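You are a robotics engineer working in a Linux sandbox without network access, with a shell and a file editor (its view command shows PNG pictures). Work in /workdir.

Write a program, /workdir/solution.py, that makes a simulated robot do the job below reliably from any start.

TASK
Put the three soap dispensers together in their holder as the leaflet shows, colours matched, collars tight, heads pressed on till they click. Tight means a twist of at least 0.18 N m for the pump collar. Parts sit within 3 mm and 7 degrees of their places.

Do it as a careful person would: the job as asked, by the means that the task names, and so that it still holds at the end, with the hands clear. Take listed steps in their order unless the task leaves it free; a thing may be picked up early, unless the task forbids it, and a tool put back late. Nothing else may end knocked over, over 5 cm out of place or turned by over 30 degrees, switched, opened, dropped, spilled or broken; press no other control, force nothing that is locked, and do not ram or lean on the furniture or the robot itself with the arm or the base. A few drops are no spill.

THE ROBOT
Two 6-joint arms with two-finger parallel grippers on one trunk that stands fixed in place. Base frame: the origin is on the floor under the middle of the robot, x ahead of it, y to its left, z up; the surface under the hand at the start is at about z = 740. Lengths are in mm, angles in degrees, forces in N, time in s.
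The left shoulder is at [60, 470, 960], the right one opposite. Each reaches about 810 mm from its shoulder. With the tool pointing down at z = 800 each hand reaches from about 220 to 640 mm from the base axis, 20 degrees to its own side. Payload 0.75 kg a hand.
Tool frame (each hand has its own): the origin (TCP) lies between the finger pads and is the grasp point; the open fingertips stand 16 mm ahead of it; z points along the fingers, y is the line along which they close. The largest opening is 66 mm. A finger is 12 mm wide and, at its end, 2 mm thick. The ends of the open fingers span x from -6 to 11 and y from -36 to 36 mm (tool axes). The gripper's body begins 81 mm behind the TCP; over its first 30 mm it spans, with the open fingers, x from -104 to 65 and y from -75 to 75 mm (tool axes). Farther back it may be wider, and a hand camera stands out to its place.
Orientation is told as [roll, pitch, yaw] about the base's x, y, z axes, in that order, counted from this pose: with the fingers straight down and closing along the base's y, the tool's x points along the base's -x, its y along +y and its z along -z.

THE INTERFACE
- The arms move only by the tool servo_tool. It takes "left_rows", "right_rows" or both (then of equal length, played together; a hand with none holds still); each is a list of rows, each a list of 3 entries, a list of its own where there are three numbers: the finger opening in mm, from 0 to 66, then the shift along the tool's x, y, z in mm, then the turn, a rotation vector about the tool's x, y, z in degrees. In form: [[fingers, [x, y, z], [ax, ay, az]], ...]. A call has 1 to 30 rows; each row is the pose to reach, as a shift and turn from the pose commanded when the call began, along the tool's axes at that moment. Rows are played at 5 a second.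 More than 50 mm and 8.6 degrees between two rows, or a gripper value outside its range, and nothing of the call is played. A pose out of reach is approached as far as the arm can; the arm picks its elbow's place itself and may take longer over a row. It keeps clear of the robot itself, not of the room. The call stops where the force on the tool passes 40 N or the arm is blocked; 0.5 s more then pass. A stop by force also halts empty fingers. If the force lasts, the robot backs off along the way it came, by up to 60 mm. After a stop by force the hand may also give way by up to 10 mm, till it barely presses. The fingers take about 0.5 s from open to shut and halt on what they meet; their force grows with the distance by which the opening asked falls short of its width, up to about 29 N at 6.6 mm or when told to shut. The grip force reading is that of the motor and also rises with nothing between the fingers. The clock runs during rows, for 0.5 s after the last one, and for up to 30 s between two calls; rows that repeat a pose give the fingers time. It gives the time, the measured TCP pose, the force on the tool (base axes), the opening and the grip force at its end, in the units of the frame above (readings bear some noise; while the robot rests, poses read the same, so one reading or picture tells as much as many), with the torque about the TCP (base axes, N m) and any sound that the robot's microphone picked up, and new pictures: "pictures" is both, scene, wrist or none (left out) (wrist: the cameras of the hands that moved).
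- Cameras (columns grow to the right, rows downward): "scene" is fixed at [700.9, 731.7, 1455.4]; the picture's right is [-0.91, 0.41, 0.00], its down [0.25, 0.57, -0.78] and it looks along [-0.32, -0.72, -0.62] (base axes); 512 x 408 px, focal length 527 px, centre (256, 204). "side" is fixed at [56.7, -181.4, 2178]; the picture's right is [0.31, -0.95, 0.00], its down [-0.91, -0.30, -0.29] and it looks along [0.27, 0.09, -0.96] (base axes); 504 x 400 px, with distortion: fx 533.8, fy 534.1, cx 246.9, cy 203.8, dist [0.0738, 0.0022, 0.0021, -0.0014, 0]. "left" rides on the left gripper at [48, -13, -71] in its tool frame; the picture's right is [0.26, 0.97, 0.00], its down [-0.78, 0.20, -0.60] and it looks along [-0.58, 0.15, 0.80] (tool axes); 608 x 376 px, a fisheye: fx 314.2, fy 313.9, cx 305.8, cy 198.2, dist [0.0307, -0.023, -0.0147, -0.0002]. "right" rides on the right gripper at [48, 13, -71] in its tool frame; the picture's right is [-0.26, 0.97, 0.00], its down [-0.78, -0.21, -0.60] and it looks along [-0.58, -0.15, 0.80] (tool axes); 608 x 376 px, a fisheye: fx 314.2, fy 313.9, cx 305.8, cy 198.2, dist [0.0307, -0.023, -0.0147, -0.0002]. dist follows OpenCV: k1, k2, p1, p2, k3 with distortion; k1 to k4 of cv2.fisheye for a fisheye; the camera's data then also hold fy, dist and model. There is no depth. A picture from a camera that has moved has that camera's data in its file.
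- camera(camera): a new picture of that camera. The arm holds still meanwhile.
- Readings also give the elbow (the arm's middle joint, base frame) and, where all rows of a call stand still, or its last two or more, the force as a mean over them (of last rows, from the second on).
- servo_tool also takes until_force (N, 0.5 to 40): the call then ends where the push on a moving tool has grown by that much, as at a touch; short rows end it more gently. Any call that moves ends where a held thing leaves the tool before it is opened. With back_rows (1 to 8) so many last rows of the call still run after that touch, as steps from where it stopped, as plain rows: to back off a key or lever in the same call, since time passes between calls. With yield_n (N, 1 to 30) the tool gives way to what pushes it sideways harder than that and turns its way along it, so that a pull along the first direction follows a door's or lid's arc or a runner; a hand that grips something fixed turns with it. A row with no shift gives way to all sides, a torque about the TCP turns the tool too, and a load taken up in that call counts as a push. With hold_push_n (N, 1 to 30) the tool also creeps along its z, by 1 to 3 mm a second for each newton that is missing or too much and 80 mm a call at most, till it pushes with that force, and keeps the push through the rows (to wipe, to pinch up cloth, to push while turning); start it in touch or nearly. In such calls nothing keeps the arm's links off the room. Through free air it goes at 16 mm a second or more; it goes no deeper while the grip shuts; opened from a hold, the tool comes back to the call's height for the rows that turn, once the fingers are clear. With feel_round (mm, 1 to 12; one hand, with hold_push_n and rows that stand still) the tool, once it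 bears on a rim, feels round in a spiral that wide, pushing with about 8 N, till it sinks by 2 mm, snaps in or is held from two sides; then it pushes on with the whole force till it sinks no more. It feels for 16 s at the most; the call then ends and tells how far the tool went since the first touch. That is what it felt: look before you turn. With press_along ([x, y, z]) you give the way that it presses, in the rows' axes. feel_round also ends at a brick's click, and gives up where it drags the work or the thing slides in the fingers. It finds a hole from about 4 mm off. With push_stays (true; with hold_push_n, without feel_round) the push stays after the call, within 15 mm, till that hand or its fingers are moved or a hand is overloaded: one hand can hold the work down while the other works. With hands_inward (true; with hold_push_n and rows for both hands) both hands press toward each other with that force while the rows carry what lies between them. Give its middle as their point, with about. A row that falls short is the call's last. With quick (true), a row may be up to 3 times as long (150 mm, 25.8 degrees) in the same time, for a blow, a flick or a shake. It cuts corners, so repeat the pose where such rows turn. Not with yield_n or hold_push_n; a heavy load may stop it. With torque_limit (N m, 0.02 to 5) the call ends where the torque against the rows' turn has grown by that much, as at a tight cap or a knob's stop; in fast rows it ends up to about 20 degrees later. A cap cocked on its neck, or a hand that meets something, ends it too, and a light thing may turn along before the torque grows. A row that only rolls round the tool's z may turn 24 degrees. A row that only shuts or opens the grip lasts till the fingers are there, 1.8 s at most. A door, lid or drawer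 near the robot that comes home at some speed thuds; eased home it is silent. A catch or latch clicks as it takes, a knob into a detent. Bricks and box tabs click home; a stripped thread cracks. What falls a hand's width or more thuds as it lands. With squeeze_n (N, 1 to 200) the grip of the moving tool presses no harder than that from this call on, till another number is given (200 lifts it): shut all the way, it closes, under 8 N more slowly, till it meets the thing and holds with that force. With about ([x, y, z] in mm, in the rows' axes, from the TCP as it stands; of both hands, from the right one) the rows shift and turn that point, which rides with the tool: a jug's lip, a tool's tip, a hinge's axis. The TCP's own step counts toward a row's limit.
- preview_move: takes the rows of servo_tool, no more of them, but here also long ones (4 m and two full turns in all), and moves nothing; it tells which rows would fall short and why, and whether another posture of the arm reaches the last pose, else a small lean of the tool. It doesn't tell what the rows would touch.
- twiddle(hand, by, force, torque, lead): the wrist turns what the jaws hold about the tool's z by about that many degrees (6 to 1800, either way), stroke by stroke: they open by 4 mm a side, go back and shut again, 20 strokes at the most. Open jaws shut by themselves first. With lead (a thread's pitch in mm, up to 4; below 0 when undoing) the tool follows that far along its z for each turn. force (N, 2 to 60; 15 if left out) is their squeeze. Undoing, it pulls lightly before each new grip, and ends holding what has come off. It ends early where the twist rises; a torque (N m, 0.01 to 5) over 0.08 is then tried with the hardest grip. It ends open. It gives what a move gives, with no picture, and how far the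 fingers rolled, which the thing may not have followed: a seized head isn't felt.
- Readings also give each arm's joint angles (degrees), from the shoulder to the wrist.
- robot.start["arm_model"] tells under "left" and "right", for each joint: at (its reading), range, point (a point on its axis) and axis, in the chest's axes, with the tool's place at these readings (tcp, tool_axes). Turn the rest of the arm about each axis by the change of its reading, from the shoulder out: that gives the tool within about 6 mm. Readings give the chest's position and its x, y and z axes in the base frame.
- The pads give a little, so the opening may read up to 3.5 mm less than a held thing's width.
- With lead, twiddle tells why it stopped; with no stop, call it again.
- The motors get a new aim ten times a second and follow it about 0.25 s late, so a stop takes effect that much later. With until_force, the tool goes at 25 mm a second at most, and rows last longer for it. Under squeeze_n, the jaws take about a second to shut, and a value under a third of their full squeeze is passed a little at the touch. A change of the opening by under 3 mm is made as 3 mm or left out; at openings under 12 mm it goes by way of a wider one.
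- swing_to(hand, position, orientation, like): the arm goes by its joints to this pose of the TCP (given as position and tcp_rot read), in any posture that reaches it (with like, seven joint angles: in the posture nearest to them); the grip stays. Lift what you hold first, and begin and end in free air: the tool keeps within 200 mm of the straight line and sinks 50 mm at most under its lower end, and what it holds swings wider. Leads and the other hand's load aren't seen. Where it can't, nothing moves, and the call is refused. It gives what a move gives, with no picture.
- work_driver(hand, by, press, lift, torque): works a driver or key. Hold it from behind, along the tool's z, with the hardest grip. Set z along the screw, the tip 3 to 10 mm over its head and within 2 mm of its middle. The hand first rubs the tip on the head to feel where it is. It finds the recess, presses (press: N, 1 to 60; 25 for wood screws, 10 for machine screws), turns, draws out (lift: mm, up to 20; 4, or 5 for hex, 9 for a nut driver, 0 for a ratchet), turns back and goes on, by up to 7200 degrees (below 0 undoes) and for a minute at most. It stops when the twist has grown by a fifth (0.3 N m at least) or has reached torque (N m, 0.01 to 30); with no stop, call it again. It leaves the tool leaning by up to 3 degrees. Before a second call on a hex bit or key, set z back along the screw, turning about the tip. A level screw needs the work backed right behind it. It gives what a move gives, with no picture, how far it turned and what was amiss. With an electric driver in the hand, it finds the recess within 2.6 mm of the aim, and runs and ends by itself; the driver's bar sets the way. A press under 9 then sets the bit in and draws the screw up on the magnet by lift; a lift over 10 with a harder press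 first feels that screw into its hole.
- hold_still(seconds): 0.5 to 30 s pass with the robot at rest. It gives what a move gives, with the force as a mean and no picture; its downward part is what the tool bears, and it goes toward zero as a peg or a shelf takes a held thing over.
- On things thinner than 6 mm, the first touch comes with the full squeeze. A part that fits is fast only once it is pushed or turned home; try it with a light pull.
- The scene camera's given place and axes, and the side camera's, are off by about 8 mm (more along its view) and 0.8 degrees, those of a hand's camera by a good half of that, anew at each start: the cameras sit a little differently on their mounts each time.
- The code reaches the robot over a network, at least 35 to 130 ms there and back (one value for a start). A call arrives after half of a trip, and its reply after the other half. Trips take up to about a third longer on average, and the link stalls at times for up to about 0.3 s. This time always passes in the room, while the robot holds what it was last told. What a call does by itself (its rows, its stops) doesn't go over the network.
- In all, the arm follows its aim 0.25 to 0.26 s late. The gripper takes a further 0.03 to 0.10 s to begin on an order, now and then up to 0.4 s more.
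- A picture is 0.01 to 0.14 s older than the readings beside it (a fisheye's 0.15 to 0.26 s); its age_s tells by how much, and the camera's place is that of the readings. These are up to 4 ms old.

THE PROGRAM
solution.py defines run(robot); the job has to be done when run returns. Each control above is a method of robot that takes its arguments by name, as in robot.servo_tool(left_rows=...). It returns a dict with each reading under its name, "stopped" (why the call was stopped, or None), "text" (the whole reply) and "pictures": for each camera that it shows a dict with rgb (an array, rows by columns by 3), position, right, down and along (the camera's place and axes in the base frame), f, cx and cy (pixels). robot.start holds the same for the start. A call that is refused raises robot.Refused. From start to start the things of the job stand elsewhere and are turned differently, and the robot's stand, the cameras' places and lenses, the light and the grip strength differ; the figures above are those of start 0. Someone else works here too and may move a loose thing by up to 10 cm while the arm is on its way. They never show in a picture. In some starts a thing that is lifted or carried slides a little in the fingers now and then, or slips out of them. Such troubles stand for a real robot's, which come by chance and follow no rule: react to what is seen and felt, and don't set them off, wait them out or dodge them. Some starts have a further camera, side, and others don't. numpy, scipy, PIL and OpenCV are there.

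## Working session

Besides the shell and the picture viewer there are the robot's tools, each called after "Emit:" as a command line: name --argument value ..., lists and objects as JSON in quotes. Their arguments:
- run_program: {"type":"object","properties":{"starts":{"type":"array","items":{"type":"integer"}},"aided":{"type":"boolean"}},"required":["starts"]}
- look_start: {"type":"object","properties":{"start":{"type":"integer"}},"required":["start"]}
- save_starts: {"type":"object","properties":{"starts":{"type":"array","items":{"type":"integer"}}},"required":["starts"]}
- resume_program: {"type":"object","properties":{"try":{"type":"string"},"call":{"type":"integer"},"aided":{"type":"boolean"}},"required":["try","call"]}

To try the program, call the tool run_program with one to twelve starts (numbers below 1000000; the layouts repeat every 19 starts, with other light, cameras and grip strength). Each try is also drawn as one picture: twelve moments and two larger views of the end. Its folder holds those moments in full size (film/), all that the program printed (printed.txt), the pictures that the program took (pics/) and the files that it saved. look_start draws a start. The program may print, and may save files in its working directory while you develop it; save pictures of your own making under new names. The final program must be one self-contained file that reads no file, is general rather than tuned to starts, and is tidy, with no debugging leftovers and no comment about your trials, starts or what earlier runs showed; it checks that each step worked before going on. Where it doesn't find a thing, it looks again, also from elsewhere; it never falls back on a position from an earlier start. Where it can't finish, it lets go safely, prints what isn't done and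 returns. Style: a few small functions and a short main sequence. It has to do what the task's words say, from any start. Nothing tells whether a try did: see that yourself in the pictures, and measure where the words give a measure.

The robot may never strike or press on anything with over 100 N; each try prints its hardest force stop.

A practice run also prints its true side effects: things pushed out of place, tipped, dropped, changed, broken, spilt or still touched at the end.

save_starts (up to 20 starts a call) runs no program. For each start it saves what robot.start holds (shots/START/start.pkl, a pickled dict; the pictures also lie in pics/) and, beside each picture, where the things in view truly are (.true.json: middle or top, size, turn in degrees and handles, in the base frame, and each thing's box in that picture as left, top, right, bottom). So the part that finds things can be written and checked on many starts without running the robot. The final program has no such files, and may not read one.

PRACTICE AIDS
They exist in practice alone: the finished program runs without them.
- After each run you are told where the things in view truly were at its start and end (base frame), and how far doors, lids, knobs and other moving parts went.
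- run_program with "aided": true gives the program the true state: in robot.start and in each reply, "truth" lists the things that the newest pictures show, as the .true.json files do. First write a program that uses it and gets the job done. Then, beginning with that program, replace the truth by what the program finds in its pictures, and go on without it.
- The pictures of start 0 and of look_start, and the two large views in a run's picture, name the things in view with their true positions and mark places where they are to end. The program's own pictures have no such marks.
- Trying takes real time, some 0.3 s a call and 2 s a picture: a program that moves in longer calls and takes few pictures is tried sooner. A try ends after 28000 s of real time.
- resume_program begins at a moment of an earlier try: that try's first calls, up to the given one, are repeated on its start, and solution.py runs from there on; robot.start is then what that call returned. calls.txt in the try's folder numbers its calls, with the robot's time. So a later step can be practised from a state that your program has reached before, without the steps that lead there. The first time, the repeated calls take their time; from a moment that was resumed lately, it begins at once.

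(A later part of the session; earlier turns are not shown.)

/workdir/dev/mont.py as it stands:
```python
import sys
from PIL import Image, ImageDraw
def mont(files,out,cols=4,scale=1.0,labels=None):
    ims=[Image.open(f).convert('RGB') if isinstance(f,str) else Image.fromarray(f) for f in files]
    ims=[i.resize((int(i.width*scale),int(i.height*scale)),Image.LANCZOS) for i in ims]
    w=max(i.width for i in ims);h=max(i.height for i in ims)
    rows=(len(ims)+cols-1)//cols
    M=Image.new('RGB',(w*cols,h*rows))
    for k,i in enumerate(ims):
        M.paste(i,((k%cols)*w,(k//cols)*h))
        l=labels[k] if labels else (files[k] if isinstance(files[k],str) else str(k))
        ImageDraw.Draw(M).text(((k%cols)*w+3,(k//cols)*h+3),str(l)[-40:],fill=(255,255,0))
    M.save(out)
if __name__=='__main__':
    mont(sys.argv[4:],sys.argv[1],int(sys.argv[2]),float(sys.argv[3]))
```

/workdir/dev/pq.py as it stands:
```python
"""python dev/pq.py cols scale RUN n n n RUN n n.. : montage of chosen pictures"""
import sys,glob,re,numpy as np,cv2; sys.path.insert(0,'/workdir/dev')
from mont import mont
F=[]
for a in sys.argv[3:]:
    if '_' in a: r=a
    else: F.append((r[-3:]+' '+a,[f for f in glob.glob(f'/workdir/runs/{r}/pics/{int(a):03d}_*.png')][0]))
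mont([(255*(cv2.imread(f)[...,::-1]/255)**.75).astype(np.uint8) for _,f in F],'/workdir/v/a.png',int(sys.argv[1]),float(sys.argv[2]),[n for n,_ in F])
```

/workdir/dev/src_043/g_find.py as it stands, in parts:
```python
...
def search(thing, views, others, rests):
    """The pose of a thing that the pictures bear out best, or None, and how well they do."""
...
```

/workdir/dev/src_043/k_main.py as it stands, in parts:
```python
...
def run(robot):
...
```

Emit:
run_program --starts '[236,237,238,239,240,241,242,243,244,245,246,247]'

```text
start 236: the program ran to its end; ended at 1787 s after 1112 calls; force stops 0; side effects: none; picture: runs/044_start236/film.png
truly, at the start (base frame, mm): cream holder middle [415.0, -134.0, 757.0], turned -105.0 degrees; orange bottle middle [579.0, -143.0, 785.0], turned 111.0 degrees; pump insert middle [460.0, -321.0, 803.0], turned 87.0 degrees; orange name plate middle [269.0, -19.0, 761.0], turned -97.0 degrees; green bottle middle [525.0, 88.0, 785.0], turned -89.0 degrees; pump insert middle [458.0, -366.0, 803.0], turned 87.0 degrees; green name plate middle [285.0, 112.0, 761.0], turned -97.0 degrees; blue bottle middle [481.0, 325.0, 785.0], turned 134.0 degrees; pump insert middle [456.0, -411.0, 803.0], turned 87.0 degrees; blue name plate middle [277.0, 46.0, 761.0], turned -97.0 degrees; pump collar middle [452.0, -476.0, 748.0], turned -90.0 degrees; orange pump head middle [307.0, -411.0, 749.0], turned -80.0 degrees; pump collar middle [291.0, -229.0, 748.0], turned 26.0 degrees; green pump head middle [573.0, -296.0, 749.0], turned 27.0 degrees; pump collar middle [664.0, -384.0, 748.0], turned 5.0 degrees; blue pump head middle [361.0, -472.0, 749.0], turned 135.0 degrees
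truly, at the end (base frame, mm): cream holder middle [379.0, -42.0, 757.0], turned -92.0 degrees; orange bottle middle [395.0, 38.0, 795.0], turned 178.0 degrees; pump insert middle [395.0, 38.0, 821.0], turned 132.0 degrees; orange name plate middle [344.0, 40.0, 767.0], turned -92.0 degrees; green bottle middle [393.0, -42.0, 795.0], turned 179.0 degrees; pump insert middle [393.0, -43.0, 821.0], turned 134.0 degrees; green name plate middle [341.0, -41.0, 767.0], turned 88.0 degrees; blue bottle middle [390.0, -122.0, 795.0], turned 178.0 degrees; pump insert middle [390.0, -122.0, 821.0], turned 116.0 degrees; blue name plate middle [338.0, -120.0, 767.0], turned 88.0 degrees; pump collar middle [393.0, -42.0, 837.0], turned -128.0 degrees; orange pump head middle [385.0, 38.0, 872.0], turned -90.0 degrees; pump collar middle [395.0, 38.0, 837.0], turned 21.0 degrees; green pump head middle [382.0, -42.0, 871.0], turned -92.0 degrees; pump collar middle [390.0, -122.0, 837.0], turned 28.0 degrees; blue pump head middle [379.0, -121.0, 871.0], turned -91.0 degrees
Not done: nothing

start 237: the program ran to its end; ended at 1897 s after 1226 calls; force stops 0; side effects: none; picture: runs/044_start237/film.png
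truly, at the start (base frame, mm): cream holder middle [454.0, -17.0, 757.0], turned -88.0 degrees; orange bottle middle [553.0, 316.0, 785.0], turned -133.0 degrees; pump insert middle [507.0, -205.0, 803.0], turned 75.0 degrees; orange name plate middle [289.0, 244.0, 761.0], turned -110.0 degrees; green bottle middle [511.0, 458.0, 785.0], turned 143.0 degrees; pump insert middle [495.0, -248.0, 803.0], turned 75.0 degrees; green name plate middle [335.0, 368.0, 761.0], turned -110.0 degrees; blue bottle middle [615.0, 138.0, 785.0], turned -14.0 degrees; pump insert middle [483.0, -292.0, 803.0], turned 75.0 degrees; blue name plate middle [312.0, 306.0, 761.0], turned -110.0 degrees; pump collar middle [381.0, 161.0, 748.0], turned -5.0 degrees; orange pump head middle [347.0, 23.0, 749.0], turned 116.0 degrees; pump collar middle [569.0, -75.0, 748.0], turned -50.0 degrees; green pump head middle [322.0, 108.0, 749.0], turned 146.0 degrees; pump collar middle [339.0, -110.0, 748.0], turned 65.0 degrees; blue pump head middle [332.0, -359.0, 749.0], turned 104.0 degrees
truly, at the end (base frame, mm): cream holder middle [371.0, -47.0, 757.0], turned -79.0 degrees; orange bottle middle [369.0, 33.0, 795.0], turned -169.0 degrees; pump insert middle [369.0, 33.0, 821.0], turned 100.0 degrees; orange name plate middle [318.0, 24.0, 767.0], turned 100.0 degrees; green bottle middle [385.0, -45.0, 795.0], turned 101.0 degrees; pump insert middle [399.0, -123.0, 821.0], turned 86.0 degrees; green name plate middle [333.0, -54.0, 767.0], turned 101.0 degrees; blue bottle middle [399.0, -123.0, 795.0], turned -78.0 degrees; pump insert middle [385.0, -45.0, 821.0], turned 25.0 degrees; blue name plate middle [349.0, -133.0, 767.0], turned 101.0 degrees; pump collar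 middle [369.0, 33.0, 837.0], turned -19.0 degrees; orange pump head middle [358.0, 31.0, 872.0], turned -76.0 degrees; pump collar middle [399.0, -123.0, 837.0], turned -56.0 degrees; green pump head middle [374.0, -47.0, 871.0], turned -77.0 degrees; pump collar middle [385.0, -45.0, 837.0], turned -111.0 degrees; blue pump head middle [389.0, -126.0, 872.0], turned -77.0 degrees
Not done: nothing

start 238: the program ran to its end; ended at 1821 s after 1160 calls; force stops 0; side effects: none; picture: runs/044_start238/film.png
truly, at the start (base frame, mm): cream holder middle [458.0, -47.0, 757.0], turned -92.0 degrees; orange bottle middle [305.0, -30.0, 785.0], turned -105.0 degrees; pump insert middle [429.0, -289.0, 803.0], turned 96.0 degrees; orange name plate middle [443.0, 168.0, 761.0], turned -77.0 degrees; green bottle middle [603.0, 224.0, 785.0], turned 24.0 degrees; pump insert middle [433.0, -334.0, 803.0], turned 96.0 degrees; green name plate middle [414.0, 297.0, 761.0], turned -77.0 degrees; blue bottle middle [570.0, -19.0, 785.0], turned 165.0 degrees; pump insert middle [438.0, -378.0, 803.0], turned 96.0 degrees; blue name plate middle [429.0, 232.0, 761.0], turned -77.0 degrees; pump collar middle [343.0, -155.0, 748.0], turned -123.0 degrees; orange pump head middle [311.0, -489.0, 749.0], turned 93.0 degrees; pump collar middle [309.0, -291.0, 748.0], turned -143.0 degrees; green pump head middle [345.0, -368.0, 749.0], turned 64.0 degrees; pump collar middle [340.0, -222.0, 748.0], turned 65.0 degrees; blue pump head middle [522.0, -281.0, 749.0], turned -57.0 degrees
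truly, at the end (base frame, mm): cream holder middle [372.0, -37.0, 757.0], turned -81.0 degrees; orange bottle middle [373.0, 44.0, 795.0], turned -82.0 degrees; pump insert middle [374.0, 44.0, 821.0], turned 139.0 degrees; orange name plate middle [322.0, 36.0, 767.0], turned -81.0 degrees; green bottle middle [386.0, -35.0, 795.0], turned 9.0 degrees; pump insert middle [386.0, -35.0, 821.0], turned 124.0 degrees; green name plate middle [335.0, -44.0, 767.0], turned 99.0 degrees; blue bottle middle [399.0, -114.0, 795.0], turned -171.0 degrees; pump insert middle [398.0, -113.0, 821.0], turned 135.0 degrees; blue name plate middle [347.0, -122.0, 767.0], turned -81.0 degrees; pump collar middle [386.0, -35.0, 837.0], turned -147.0 degrees; orange pump head middle [363.0, 42.0, 872.0], turned -81.0 degrees; pump collar middle [399.0, -114.0, 837.0], turned -126.0 degrees; green pump head middle [375.0, -37.0, 871.0], turned -82.0 degrees; pump collar middle [373.0, 44.0, 837.0], turned 80.0 degrees; blue pump head middle [388.0, -115.0, 872.0], turned -81.0 degrees
Not done: nothing

start 239: the program ran to its end; ended at 1866 s after 1234 calls; force stops 0; side effects: none; picture: runs/044_start239/film.png
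truly, at the start (base frame, mm): cream holder middle [509.0, 85.0, 757.0], turned -112.0 degrees; orange bottle middle [426.0, 293.0, 785.0], turned -143.0 degrees; pump insert middle [466.0, -143.0, 803.0], turned 106.0 degrees; orange name plate middle [298.0, 131.0, 761.0], turned -99.0 degrees; green bottle middle [507.0, 383.0, 785.0], turned 62.0 degrees; pump insert middle [479.0, -186.0, 803.0], turned 106.0 degrees; green name plate middle [319.0, 261.0, 761.0], turned -99.0 degrees; blue bottle middle [298.0, 455.0, 785.0], turned -12.0 degrees; pump insert middle [491.0, -230.0, 803.0], turned 106.0 degrees; blue name plate middle [308.0, 196.0, 761.0], turned -99.0 degrees; pump collar middle [347.0, -274.0, 748.0], turned -29.0 degrees; orange pump head middle [278.0, -259.0, 749.0], turned -154.0 degrees; pump collar middle [271.0, -161.0, 748.0], turned 21.0 degrees; green pump head middle [369.0, -177.0, 749.0], turned -123.0 degrees; pump collar middle [577.0, -169.0, 748.0], turned 28.0 degrees; blue pump head middle [690.0, -285.0, 749.0], turned 24.0 degrees
truly, at the end (base frame, mm): cream holder middle [365.0, -16.0, 757.0], turned -111.0 degrees; orange bottle middle [408.0, 54.0, 795.0], turned -112.0 degrees; pump insert middle [378.0, -20.0, 821.0], turned 130.0 degrees; orange name plate middle [359.0, 73.0, 767.0], turned -111.0 degrees; green bottle middle [378.0, -21.0, 795.0], turned 69.0 degrees; pump insert middle [408.0, 54.0, 821.0], turned 152.0 degrees; green name plate middle [330.0, -2.0, 767.0], turned 69.0 degrees; blue bottle middle [349.0, -95.0, 795.0], turned 159.0 degrees; pump insert middle [349.0, -96.0, 821.0], turned 136.0 degrees; blue name plate middle [301.0, -77.0, 767.0], turned -111.0 degrees; pump collar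 middle [349.0, -95.0, 837.0], turned -8.0 degrees; orange pump head middle [398.0, 58.0, 872.0], turned -111.0 degrees; pump collar middle [378.0, -21.0, 837.0], turned -3.0 degrees; green pump head middle [368.0, -16.0, 872.0], turned -112.0 degrees; pump collar middle [408.0, 54.0, 837.0], turned -34.0 degrees; blue pump head middle [338.0, -92.0, 872.0], turned -111.0 degrees
Not done: nothing

start 240: the program ran to its end; ended at 1926 s after 1245 calls; force stops 0; side effects: none; picture: runs/044_start240/film.png
truly, at the start (base frame, mm): cream holder middle [489.0, 23.0, 757.0], turned -88.0 degrees; orange bottle middle [532.0, 261.0, 785.0], turned 53.0 degrees; pump insert middle [498.0, -198.0, 803.0], turned 100.0 degrees; orange name plate middle [326.0, 223.0, 761.0], turned -91.0 degrees; green bottle middle [636.0, 433.0, 785.0], turned 145.0 degrees; pump insert middle [506.0, -243.0, 803.0], turned 100.0 degrees; green name plate middle [327.0, 355.0, 761.0], turned -91.0 degrees; blue bottle middle [340.0, 106.0, 785.0], turned 47.0 degrees; pump insert middle [514.0, -287.0, 803.0], turned 100.0 degrees; blue name plate middle [327.0, 289.0, 761.0], turned -91.0 degrees; pump collar middle [407.0, -191.0, 748.0], turned -26.0 degrees; orange pump head middle [416.0, -367.0, 749.0], turned 179.0 degrees; pump collar middle [415.0, -274.0, 748.0], turned 163.0 degrees; green pump head middle [610.0, -76.0, 749.0], turned -34.0 degrees; pump collar middle [523.0, -437.0, 748.0], turned -33.0 degrees; blue pump head middle [744.0, -273.0, 749.0], turned 177.0 degrees
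truly, at the end (base frame, mm): cream holder middle [369.0, -43.0, 757.0], turned -80.0 degrees; orange bottle middle [370.0, 37.0, 795.0], turned 10.0 degrees; pump insert middle [370.0, 38.0, 821.0], turned 129.0 degrees; orange name plate middle [318.0, 30.0, 767.0], turned 99.0 degrees; green bottle middle [383.0, -41.0, 795.0], turned 99.0 degrees; pump insert middle [383.0, -41.0, 821.0], turned 126.0 degrees; green name plate middle [332.0, -50.0, 767.0], turned 100.0 degrees; blue bottle middle [396.0, -120.0, 795.0], turned -80.0 degrees; pump insert middle [396.0, -119.0, 821.0], turned 115.0 degrees; blue name plate middle [345.0, -128.0, 767.0], turned -81.0 degrees; pump collar middle [383.0, -41.0, 837.0], turned -21.0 degrees; orange pump head middle [359.0, 36.0, 872.0], turned -81.0 degrees; pump collar middle [396.0, -120.0, 837.0], turned 168.0 degrees; green pump head middle [372.0, -43.0, 872.0], turned -80.0 degrees; pump collar middle [370.0, 37.0, 837.0], turned 18.0 degrees; blue pump head middle [385.0, -121.0, 872.0], turned -81.0 degrees
Not done: nothing

start 241: the program ran to its end; ended at 1894 s after 1173 calls; force stops 0; side effects: none; picture: runs/044_start241/film.png
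truly, at the start (base frame, mm): cream holder middle [356.0, -34.0, 757.0], turned 99.0 degrees; orange bottle middle [516.0, -15.0, 785.0], turned 120.0 degrees; pump insert middle [435.0, -257.0, 803.0], turned 82.0 degrees; orange name plate middle [392.0, 175.0, 761.0], turned -92.0 degrees; green bottle middle [561.0, 295.0, 785.0], turned 128.0 degrees; pump insert middle [428.0, -302.0, 803.0], turned 82.0 degrees; green name plate middle [398.0, 307.0, 761.0], turned -92.0 degrees; blue bottle middle [497.0, 125.0, 785.0], turned 49.0 degrees; pump insert middle [422.0, -346.0, 803.0], turned 82.0 degrees; blue name plate middle [395.0, 241.0, 761.0], turned -92.0 degrees; pump collar middle [603.0, -81.0, 748.0], turned -118.0 degrees; orange pump head middle [590.0, -436.0, 749.0], turned -8.0 degrees; pump collar middle [336.0, -409.0, 748.0], turned -173.0 degrees; green pump head middle [542.0, -376.0, 749.0], turned 65.0 degrees; pump collar middle [586.0, -241.0, 748.0], turned -110.0 degrees; blue pump head middle [522.0, -115.0, 749.0], turned 74.0 degrees
truly, at the end (base frame, mm): cream holder middle [378.0, -37.0, 757.0], turned -78.0 degrees; orange bottle middle [374.0, 44.0, 795.0], turned -169.0 degrees; pump insert middle [374.0, 44.0, 821.0], turned 93.0 degrees; orange name plate middle [324.0, 33.0, 767.0], turned 101.0 degrees; green bottle middle [391.0, -34.0, 795.0], turned 103.0 degrees; pump insert middle [392.0, -34.0, 821.0], turned 113.0 degrees; green name plate middle [340.0, -45.0, 767.0], turned 102.0 degrees; blue bottle middle [408.0, -113.0, 795.0], turned 12.0 degrees; pump insert middle [408.0, -113.0, 821.0], turned 114.0 degrees; blue name plate middle [357.0, -122.0, 767.0], turned -78.0 degrees; pump collar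 middle [408.0, -113.0, 837.0], turned -146.0 degrees; orange pump head middle [363.0, 42.0, 871.0], turned -78.0 degrees; pump collar middle [374.0, 44.0, 837.0], turned 176.0 degrees; green pump head middle [381.0, -36.0, 871.0], turned -79.0 degrees; pump collar middle [391.0, -34.0, 837.0], turned -91.0 degrees; blue pump head middle [398.0, -115.0, 871.0], turned -78.0 degrees
Not done: nothing

start 242: the program ran to its end; ended at 1987 s after 1274 calls; force stops 0; side effects: none; picture: runs/044_start242/film.png
truly, at the start (base frame, mm): cream holder middle [482.0, 20.0, 757.0], turned -85.0 degrees; orange bottle middle [614.0, 79.0, 785.0], turned -146.0 degrees; pump insert middle [479.0, -163.0, 803.0], turned 100.0 degrees; orange name plate middle [471.0, 261.0, 761.0], turned -98.0 degrees; green bottle middle [703.0, 360.0, 785.0], turned 110.0 degrees; pump insert middle [486.0, -208.0, 803.0], turned 100.0 degrees; green name plate middle [489.0, 392.0, 761.0], turned -98.0 degrees; blue bottle middle [617.0, -9.0, 785.0], turned -4.0 degrees; pump insert middle [494.0, -252.0, 803.0], turned 100.0 degrees; blue name plate middle [480.0, 327.0, 761.0], turned -98.0 degrees; pump collar middle [588.0, -276.0, 748.0], turned 46.0 degrees; orange pump head middle [311.0, -363.0, 749.0], turned 4.0 degrees; pump collar middle [384.0, -170.0, 748.0], turned 119.0 degrees; green pump head middle [593.0, -107.0, 749.0], turned -126.0 degrees; pump collar middle [613.0, -344.0, 748.0], turned -63.0 degrees; blue pump head middle [339.0, -26.0, 749.0], turned -124.0 degrees
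truly, at the end (base frame, mm): cream holder middle [370.0, -38.0, 757.0], turned -90.0 degrees; orange bottle middle [384.0, 42.0, 795.0], turned -180.0 degrees; pump insert middle [384.0, -39.0, 821.0], turned 120.0 degrees; orange name plate middle [331.0, 42.0, 767.0], turned 90.0 degrees; green bottle middle [384.0, -39.0, 795.0], turned 90.0 degrees; pump insert middle [384.0, 42.0, 821.0], turned 144.0 degrees; green name plate middle [332.0, -38.0, 767.0], turned -89.0 degrees; blue bottle middle [384.0, -118.0, 795.0], turned 2.0 degrees; pump insert middle [384.0, -118.0, 821.0], turned 121.0 degrees; blue name plate middle [332.0, -118.0, 767.0], turned -90.0 degrees; pump collar middle [384.0, 42.0, 837.0], turned -6.0 degrees; orange pump head middle [373.0, 41.0, 871.0], turned -89.0 degrees; pump collar middle [384.0, -39.0, 837.0], turned -108.0 degrees; green pump head middle [373.0, -39.0, 872.0], turned -89.0 degrees; pump collar middle [384.0, -118.0, 837.0], turned -38.0 degrees; blue pump head middle [373.0, -118.0, 872.0], turned -86.0 degrees
Not done: nothing

start 243: the program ran to its end; ended at 2061 s after 1241 calls; force stops 0; side effects: none; picture: runs/044_start243/film.png
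truly, at the start (base frame, mm): cream holder middle [433.0, 74.0, 757.0], turned 174.0 degrees; orange bottle middle [516.0, 388.0, 785.0], turned -10.0 degrees; pump insert middle [505.0, -181.0, 803.0], turned 73.0 degrees; orange name plate middle [385.0, 192.0, 761.0], turned -89.0 degrees; green bottle middle [573.0, 230.0, 785.0], turned 79.0 degrees; pump insert middle [492.0, -224.0, 803.0], turned 73.0 degrees; green name plate middle [383.0, 324.0, 761.0], turned -89.0 degrees; blue bottle middle [330.0, -41.0, 785.0], turned 14.0 degrees; pump insert middle [478.0, -267.0, 803.0], turned 73.0 degrees; blue name plate middle [384.0, 258.0, 761.0], turned -89.0 degrees; pump collar middle [621.0, 51.0, 748.0], turned 3.0 degrees; orange pump head middle [375.0, -210.0, 749.0], turned -136.0 degrees; pump collar middle [393.0, -112.0, 748.0], turned -119.0 degrees; green pump head middle [411.0, -31.0, 749.0], turned -112.0 degrees; pump collar middle [616.0, -68.0, 748.0], turned -62.0 degrees; blue pump head middle [626.0, -293.0, 749.0], turned -46.0 degrees
truly, at the end (base frame, mm): cream holder middle [364.0, -41.0, 757.0], turned -78.0 degrees; orange bottle middle [362.0, 41.0, 795.0], turned -78.0 degrees; pump insert middle [378.0, -37.0, 821.0], turned 82.0 degrees; orange name plate middle [311.0, 30.0, 767.0], turned -79.0 degrees; green bottle middle [378.0, -37.0, 795.0], turned 11.0 degrees; pump insert middle [363.0, 41.0, 821.0], turned 84.0 degrees; green name plate middle [327.0, -49.0, 767.0], turned 101.0 degrees; blue bottle middle [395.0, -116.0, 795.0], turned 102.0 degrees; pump insert middle [395.0, -116.0, 821.0], turned 80.0 degrees; blue name plate middle [343.0, -126.0, 767.0], turned -78.0 degrees; pump collar middle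 [378.0, -37.0, 837.0], turned 9.0 degrees; orange pump head middle [352.0, 39.0, 871.0], turned -80.0 degrees; pump collar middle [362.0, 41.0, 837.0], turned -122.0 degrees; green pump head middle [368.0, -40.0, 871.0], turned -78.0 degrees; pump collar middle [395.0, -116.0, 837.0], turned -55.0 degrees; blue pump head middle [384.0, -119.0, 871.0], turned -78.0 degrees
Trouble: the collar (orange) is not where it should be.
Not done: nothing

start 244: the program ran to its end; ended at 1725 s after 1114 calls; force stops 0; side effects: none; picture: runs/044_start244/film.png
truly, at the start (base frame, mm): cream holder middle [464.0, -107.0, 757.0], turned -15.0 degrees; orange bottle middle [578.0, 92.0, 785.0], turned 118.0 degrees; pump insert middle [490.0, -335.0, 803.0], turned 102.0 degrees; orange name plate middle [412.0, 92.0, 761.0], turned -84.0 degrees; green bottle middle [504.0, 201.0, 785.0], turned -46.0 degrees; pump insert middle [500.0, -379.0, 803.0], turned 102.0 degrees; green name plate middle [398.0, 223.0, 761.0], turned -84.0 degrees; blue bottle middle [479.0, 79.0, 785.0], turned -92.0 degrees; pump insert middle [509.0, -423.0, 803.0], turned 102.0 degrees; blue name plate middle [405.0, 157.0, 761.0], turned -84.0 degrees; pump collar middle [295.0, -248.0, 748.0], turned -178.0 degrees; orange pump head middle [379.0, -334.0, 749.0], turned 84.0 degrees; pump collar middle [293.0, -34.0, 748.0], turned -110.0 degrees; green pump head middle [362.0, -253.0, 749.0], turned -6.0 degrees; pump collar middle [448.0, -579.0, 748.0], turned -48.0 degrees; blue pump head middle [417.0, -248.0, 749.0], turned -88.0 degrees
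truly, at the end (base frame, mm): cream holder middle [382.0, -123.0, 757.0], turned -1.0 degrees; orange bottle middle [303.0, -108.0, 795.0], turned 90.0 degrees; pump insert middle [463.0, -110.0, 821.0], turned 134.0 degrees; orange name plate middle [303.0, -159.0, 767.0], turned -1.0 degrees; green bottle middle [382.0, -109.0, 795.0], turned -91.0 degrees; pump insert middle [382.0, -109.0, 821.0], turned 137.0 degrees; green name plate middle [382.0, -160.0, 767.0], turned 179.0 degrees; blue bottle middle [463.0, -110.0, 795.0], turned -90.0 degrees; pump insert middle [303.0, -108.0, 821.0], turned 166.0 degrees; blue name plate middle [462.0, -161.0, 767.0], turned 180.0 degrees; pump collar middle [382.0, -109.0, 837.0], turned -179.0 degrees; orange pump head middle [303.0, -119.0, 872.0], turned -1.0 degrees; pump collar middle [303.0, -108.0, 837.0], turned -52.0 degrees; green pump head middle [382.0, -120.0, 872.0], turned -1.0 degrees; pump collar middle [463.0, -110.0, 837.0], turned 8.0 degrees; blue pump head middle [463.0, -121.0, 872.0], turned -1.0 degrees
Not done: nothing

start 245: the program ran to its end; ended at 1782 s after 1074 calls; force stops 0; side effects: none; picture: runs/044_start245/film.png
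truly, at the start (base frame, mm): cream holder middle [417.0, -82.0, 757.0], turned -55.0 degrees; orange bottle middle [526.0, 323.0, 785.0], turned 79.0 degrees; pump insert middle [533.0, -306.0, 803.0], turned 92.0 degrees; orange name plate middle [440.0, 218.0, 761.0], turned -72.0 degrees; green bottle middle [578.0, 13.0, 785.0], turned 74.0 degrees; pump insert middle [534.0, -351.0, 803.0], turned 92.0 degrees; green name plate middle [399.0, 344.0, 761.0], turned -72.0 degrees; blue bottle middle [645.0, 129.0, 785.0], turned 114.0 degrees; pump insert middle [536.0, -396.0, 803.0], turned 92.0 degrees; blue name plate middle [420.0, 281.0, 761.0], turned -72.0 degrees; pump collar middle [392.0, -386.0, 748.0], turned -112.0 degrees; orange pump head middle [455.0, -391.0, 749.0], turned 53.0 degrees; pump collar middle [609.0, -406.0, 748.0], turned -101.0 degrees; green pump head middle [342.0, -276.0, 749.0], turned -10.0 degrees; pump collar middle [423.0, -259.0, 748.0], turned -42.0 degrees; blue pump head middle [368.0, -453.0, 749.0], turned -60.0 degrees
truly, at the end (base frame, mm): cream holder middle [373.0, -48.0, 757.0], turned -81.0 degrees; orange bottle middle [374.0, 34.0, 795.0], turned 9.0 degrees; pump insert middle [401.0, -124.0, 821.0], turned 115.0 degrees; orange name plate middle [323.0, 25.0, 767.0], turned -81.0 degrees; green bottle middle [387.0, -46.0, 795.0], turned 7.0 degrees; pump insert middle [374.0, 34.0, 821.0], turned 132.0 degrees; green name plate middle [336.0, -55.0, 767.0], turned 100.0 degrees; blue bottle middle [400.0, -124.0, 795.0], turned 99.0 degrees; pump insert middle [387.0, -45.0, 821.0], turned 128.0 degrees; blue name plate middle [348.0, -132.0, 767.0], turned -81.0 degrees; pump collar middle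 [387.0, -46.0, 837.0], turned -80.0 degrees; orange pump head middle [363.0, 32.0, 872.0], turned -80.0 degrees; pump collar middle [400.0, -124.0, 837.0], turned -66.0 degrees; green pump head middle [376.0, -47.0, 871.0], turned -80.0 degrees; pump collar middle [374.0, 34.0, 837.0], turned -23.0 degrees; blue pump head middle [390.0, -126.0, 871.0], turned -80.0 degrees
Trouble: the bottle (green) is not where it should be.
Not done: nothing

start 246: the program ran to its end; ended at 1726 s after 1134 calls; force stops 0; side effects: none; picture: runs/044_start246/film.png
truly, at the start (base frame, mm): cream holder middle [498.0, -95.0, 757.0], turned 122.0 degrees; orange bottle middle [594.0, 357.0, 785.0], turned -21.0 degrees; pump insert middle [443.0, -293.0, 803.0], turned 109.0 degrees; orange name plate middle [301.0, 81.0, 761.0], turned -98.0 degrees; green bottle middle [398.0, 314.0, 785.0], turned -95.0 degrees; pump insert middle [458.0, -335.0, 803.0], turned 109.0 degrees; green name plate middle [319.0, 212.0, 761.0], turned -98.0 degrees; blue bottle middle [482.0, 235.0, 785.0], turned -115.0 degrees; pump insert middle [473.0, -378.0, 803.0], turned 109.0 degrees; blue name plate middle [310.0, 146.0, 761.0], turned -98.0 degrees; pump collar middle [346.0, -290.0, 748.0], turned 24.0 degrees; orange pump head middle [287.0, -122.0, 749.0], turned 119.0 degrees; pump collar middle [273.0, -433.0, 748.0], turned 133.0 degrees; green pump head middle [294.0, -65.0, 749.0], turned -101.0 degrees; pump collar middle [626.0, -426.0, 748.0], turned -23.0 degrees; blue pump head middle [328.0, -232.0, 749.0], turned 80.0 degrees
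truly, at the end (base frame, mm): cream holder middle [377.0, -61.0, 757.0], turned 170.0 degrees; orange bottle middle [454.0, -88.0, 795.0], turned 170.0 degrees; orange name plate middle [463.0, -38.0, 767.0], turned -10.0 degrees; green bottle middle [375.0, -75.0, 795.0], turned 171.0 degrees; pump insert middle [454.0, -89.0, 821.0], turned 167.0 degrees; green name plate middle [384.0, -23.0, 767.0], turned -10.0 degrees; blue bottle middle [296.0, -61.0, 795.0], turned 171.0 degrees; pump insert middle [296.0, -61.0, 821.0], turned 141.0 degrees; blue name plate middle [305.0, -10.0, 767.0], turned -9.0 degrees; pump collar middle [454.0, -88.0, 837.0], turned 42.0 degrees; orange pump head middle [456.0, -78.0, 871.0], turned 170.0 degrees; pump collar middle [296.0, -61.0, 837.0], turned 178.0 degrees; green pump head middle [377.0, -63.0, 871.0], turned 171.0 degrees; pump collar middle [375.0, -75.0, 837.0], turned 21.0 degrees; blue pump head middle [298.0, -50.0, 871.0], turned 171.0 degrees; pump stand middle [456.0, -336.0, 781.0], turned -70.0 degrees
Not done: nothing

start 247: the program ran to its end; ended at 1789 s after 1119 calls; force stops 0; side effects: none; picture: runs/044_start247/film.png
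truly, at the start (base frame, mm): cream holder middle [421.0, -76.0, 757.0], turned -88.0 degrees; orange bottle middle [386.0, 387.0, 785.0], turned -75.0 degrees; pump insert middle [461.0, -263.0, 803.0], turned 88.0 degrees; orange name plate middle [356.0, 175.0, 761.0], turned -75.0 degrees; green bottle middle [435.0, 238.0, 785.0], turned -67.0 degrees; pump insert middle [460.0, -308.0, 803.0], turned 88.0 degrees; green name plate middle [321.0, 303.0, 761.0], turned -75.0 degrees; blue bottle middle [565.0, -64.0, 785.0], turned 1.0 degrees; pump insert middle [459.0, -353.0, 803.0], turned 88.0 degrees; blue name plate middle [338.0, 239.0, 761.0], turned -75.0 degrees; pump collar middle [311.0, -64.0, 748.0], turned -111.0 degrees; orange pump head middle [298.0, -193.0, 749.0], turned 143.0 degrees; pump collar middle [658.0, -377.0, 748.0], turned 178.0 degrees; green pump head middle [307.0, 66.0, 749.0], turned 112.0 degrees; pump collar middle [595.0, -268.0, 748.0], turned -99.0 degrees; blue pump head middle [309.0, -311.0, 749.0], turned -146.0 degrees
truly, at the end (base frame, mm): cream holder middle [370.0, -34.0, 757.0], turned -82.0 degrees; orange bottle middle [373.0, 47.0, 795.0], turned -171.0 degrees; pump insert middle [373.0, 47.0, 821.0], turned 128.0 degrees; orange name plate middle [321.0, 39.0, 767.0], turned 98.0 degrees; green bottle middle [384.0, -32.0, 795.0], turned -82.0 degrees; pump insert middle [396.0, -112.0, 821.0], turned 128.0 degrees; green name plate middle [333.0, -40.0, 767.0], turned 98.0 degrees; blue bottle middle [395.0, -112.0, 795.0], turned 8.0 degrees; pump insert middle [384.0, -32.0, 821.0], turned 135.0 degrees; blue name plate middle [345.0, -119.0, 767.0], turned 98.0 degrees; pump collar middle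 [373.0, 47.0, 837.0], turned -147.0 degrees; orange pump head middle [362.0, 45.0, 871.0], turned -82.0 degrees; pump collar middle [395.0, -112.0, 837.0], turned -150.0 degrees; green pump head middle [373.0, -34.0, 872.0], turned -82.0 degrees; pump collar middle [384.0, -32.0, 837.0], turned -70.0 degrees; blue pump head middle [385.0, -114.0, 872.0], turned -81.0 degrees
Not done: nothing
```

```bash
cd /workdir && cat > /tmp/c.py <<'E'
import glob,re,subprocess
args=[]
for r in ['043_start227','043_start228','043_start229','044_start243','044_start245']:
    P=sorted((int(m[1]),m[2][0]) for f in glob.glob(f'/workdir/runs/{r}/pics/*.png') if (m:=re.search(r'/(\d+)_(left|right).png',f)) and int(m[1]))
    s=''.join(x[1] for x in P)
    for i in range(20,len(P)-20):
        if s[i:i+20]=='r'*10+'l'*10 and P[i+19][0]-P[i][0]<46:
            print(r,[p[0] for p in P[i-4:i+1]],P[i+20][0]);args+=[r]+[str(p[0]) for p in P[i-2:i]]+[str(P[i+20][0])];break
subprocess.run(['python','dev/pq.py','3','0.75']+args)
E
python /tmp/c.py
```

```text
043_start227 [61, 76, 91, 96, 102] 151
043_start229 [59, 74, 92, 97, 102] 151
044_start245 [108, 110, 142, 145, 151] 197
```

View /workdir/v/a.png

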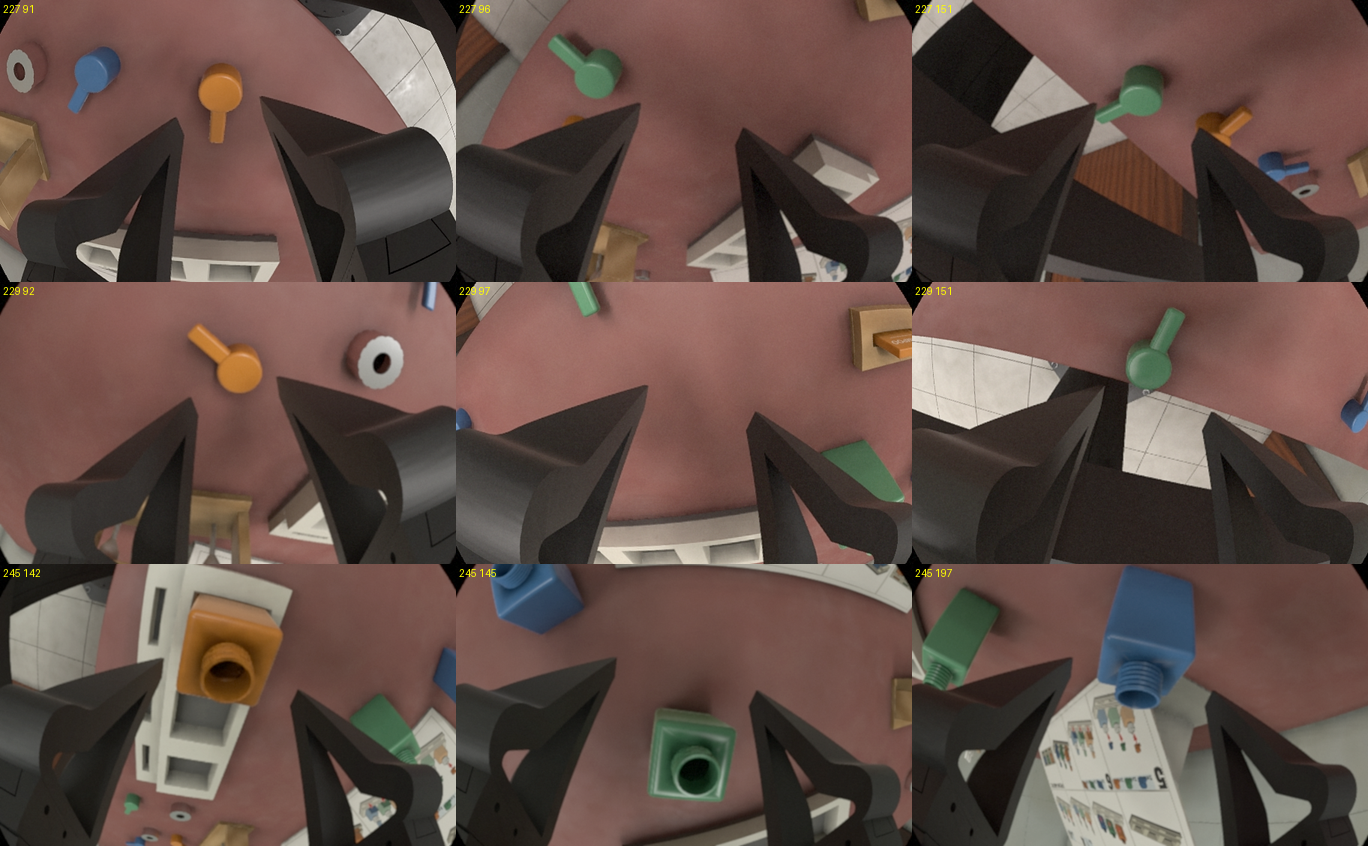

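```bash
cd /workdir && sed -i "s/\['043_start227','043_start228','043_start229','044_start243','044_start245'\]/['043_start228','044_start243']/; s/<46/<60/" /tmp/c.py && python /tmp/c.py
```

```text
043_start228 [52, 55, 58, 61, 63] 114
044_start243 [61, 76, 89, 93, 96] 145
```

View /workdir/v/a.png

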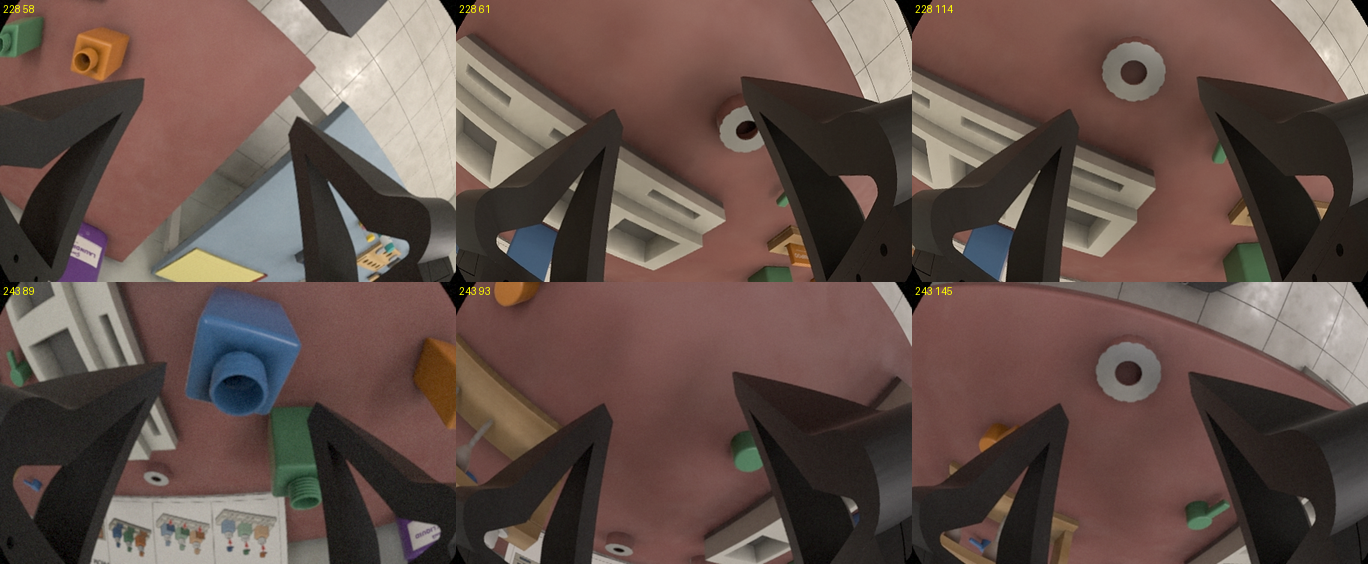

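```bash
cd /workdir && cmp solution.py dev/final_043.py && echo "same as tested"; sed -n 1,25p solution.py; grep -n -i -E "(#|\"\"\").*(trial|start [0-9]|earlier run|debug|layout|tuned|truth)" solution.py; grep -n -E "open\(|pickle|np\.load|imread|print\(" solution.py | grep -v slots_open; tail -14 solution.py
```

```text
same as tested
"""Put three soap dispensers together in their holder.

The arms calibrate themselves against the holder, find every part by fitting its shape to the
hand cameras' pictures, and follow the leaflet: bottles, inserts, collars, heads, name plates.
Lengths are in mm, angles in degrees, poses are 4 x 4 matrices in the base frame.
"""
import copy
import functools
import itertools

import cv2
import numpy as np
from numpy.linalg import inv, norm
from scipy import ndimage
from scipy.optimize import least_squares
from scipy.spatial import ConvexHull
from scipy.spatial.transform import Rotation

TABLE_Z = 740.0
TABLE_MIDDLE, TABLE_HALF = np.array([520, 0]), np.array([310, 700])
TABLE_COLOUR = np.array([100, 64, 63], np.float32)
PLATFORM_X, PLATFORM_Z = 185.0, 836.0  # front edge of the stand that bears the arms
UP = np.array([0.0, 0.0, 1.0])


956:        print(f"The {part.name} is not found.")
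1604:        print(f"Trouble: {trouble}.")
1637:    print("Not done:", ", ".join(part.name for part in bench.parts if not part.done) or "nothing")
            bench.give_up(part)
    bench.parts.sort(key=lambda part: (list(SEATS).index(part.shape), not part.done, part.mishaps))


def run(robot):
    bench = Bench(robot)
    for _ in range(14):
        attempt(let_go, bench)
        if attempt(assemble, bench):
            break
        note_mishap(bench)
    attempt(let_go, bench)
    attempt(bench.make_way, None)
    print("Not done:", ", ".join(part.name for part in bench.parts if not part.done) or "nothing")
```

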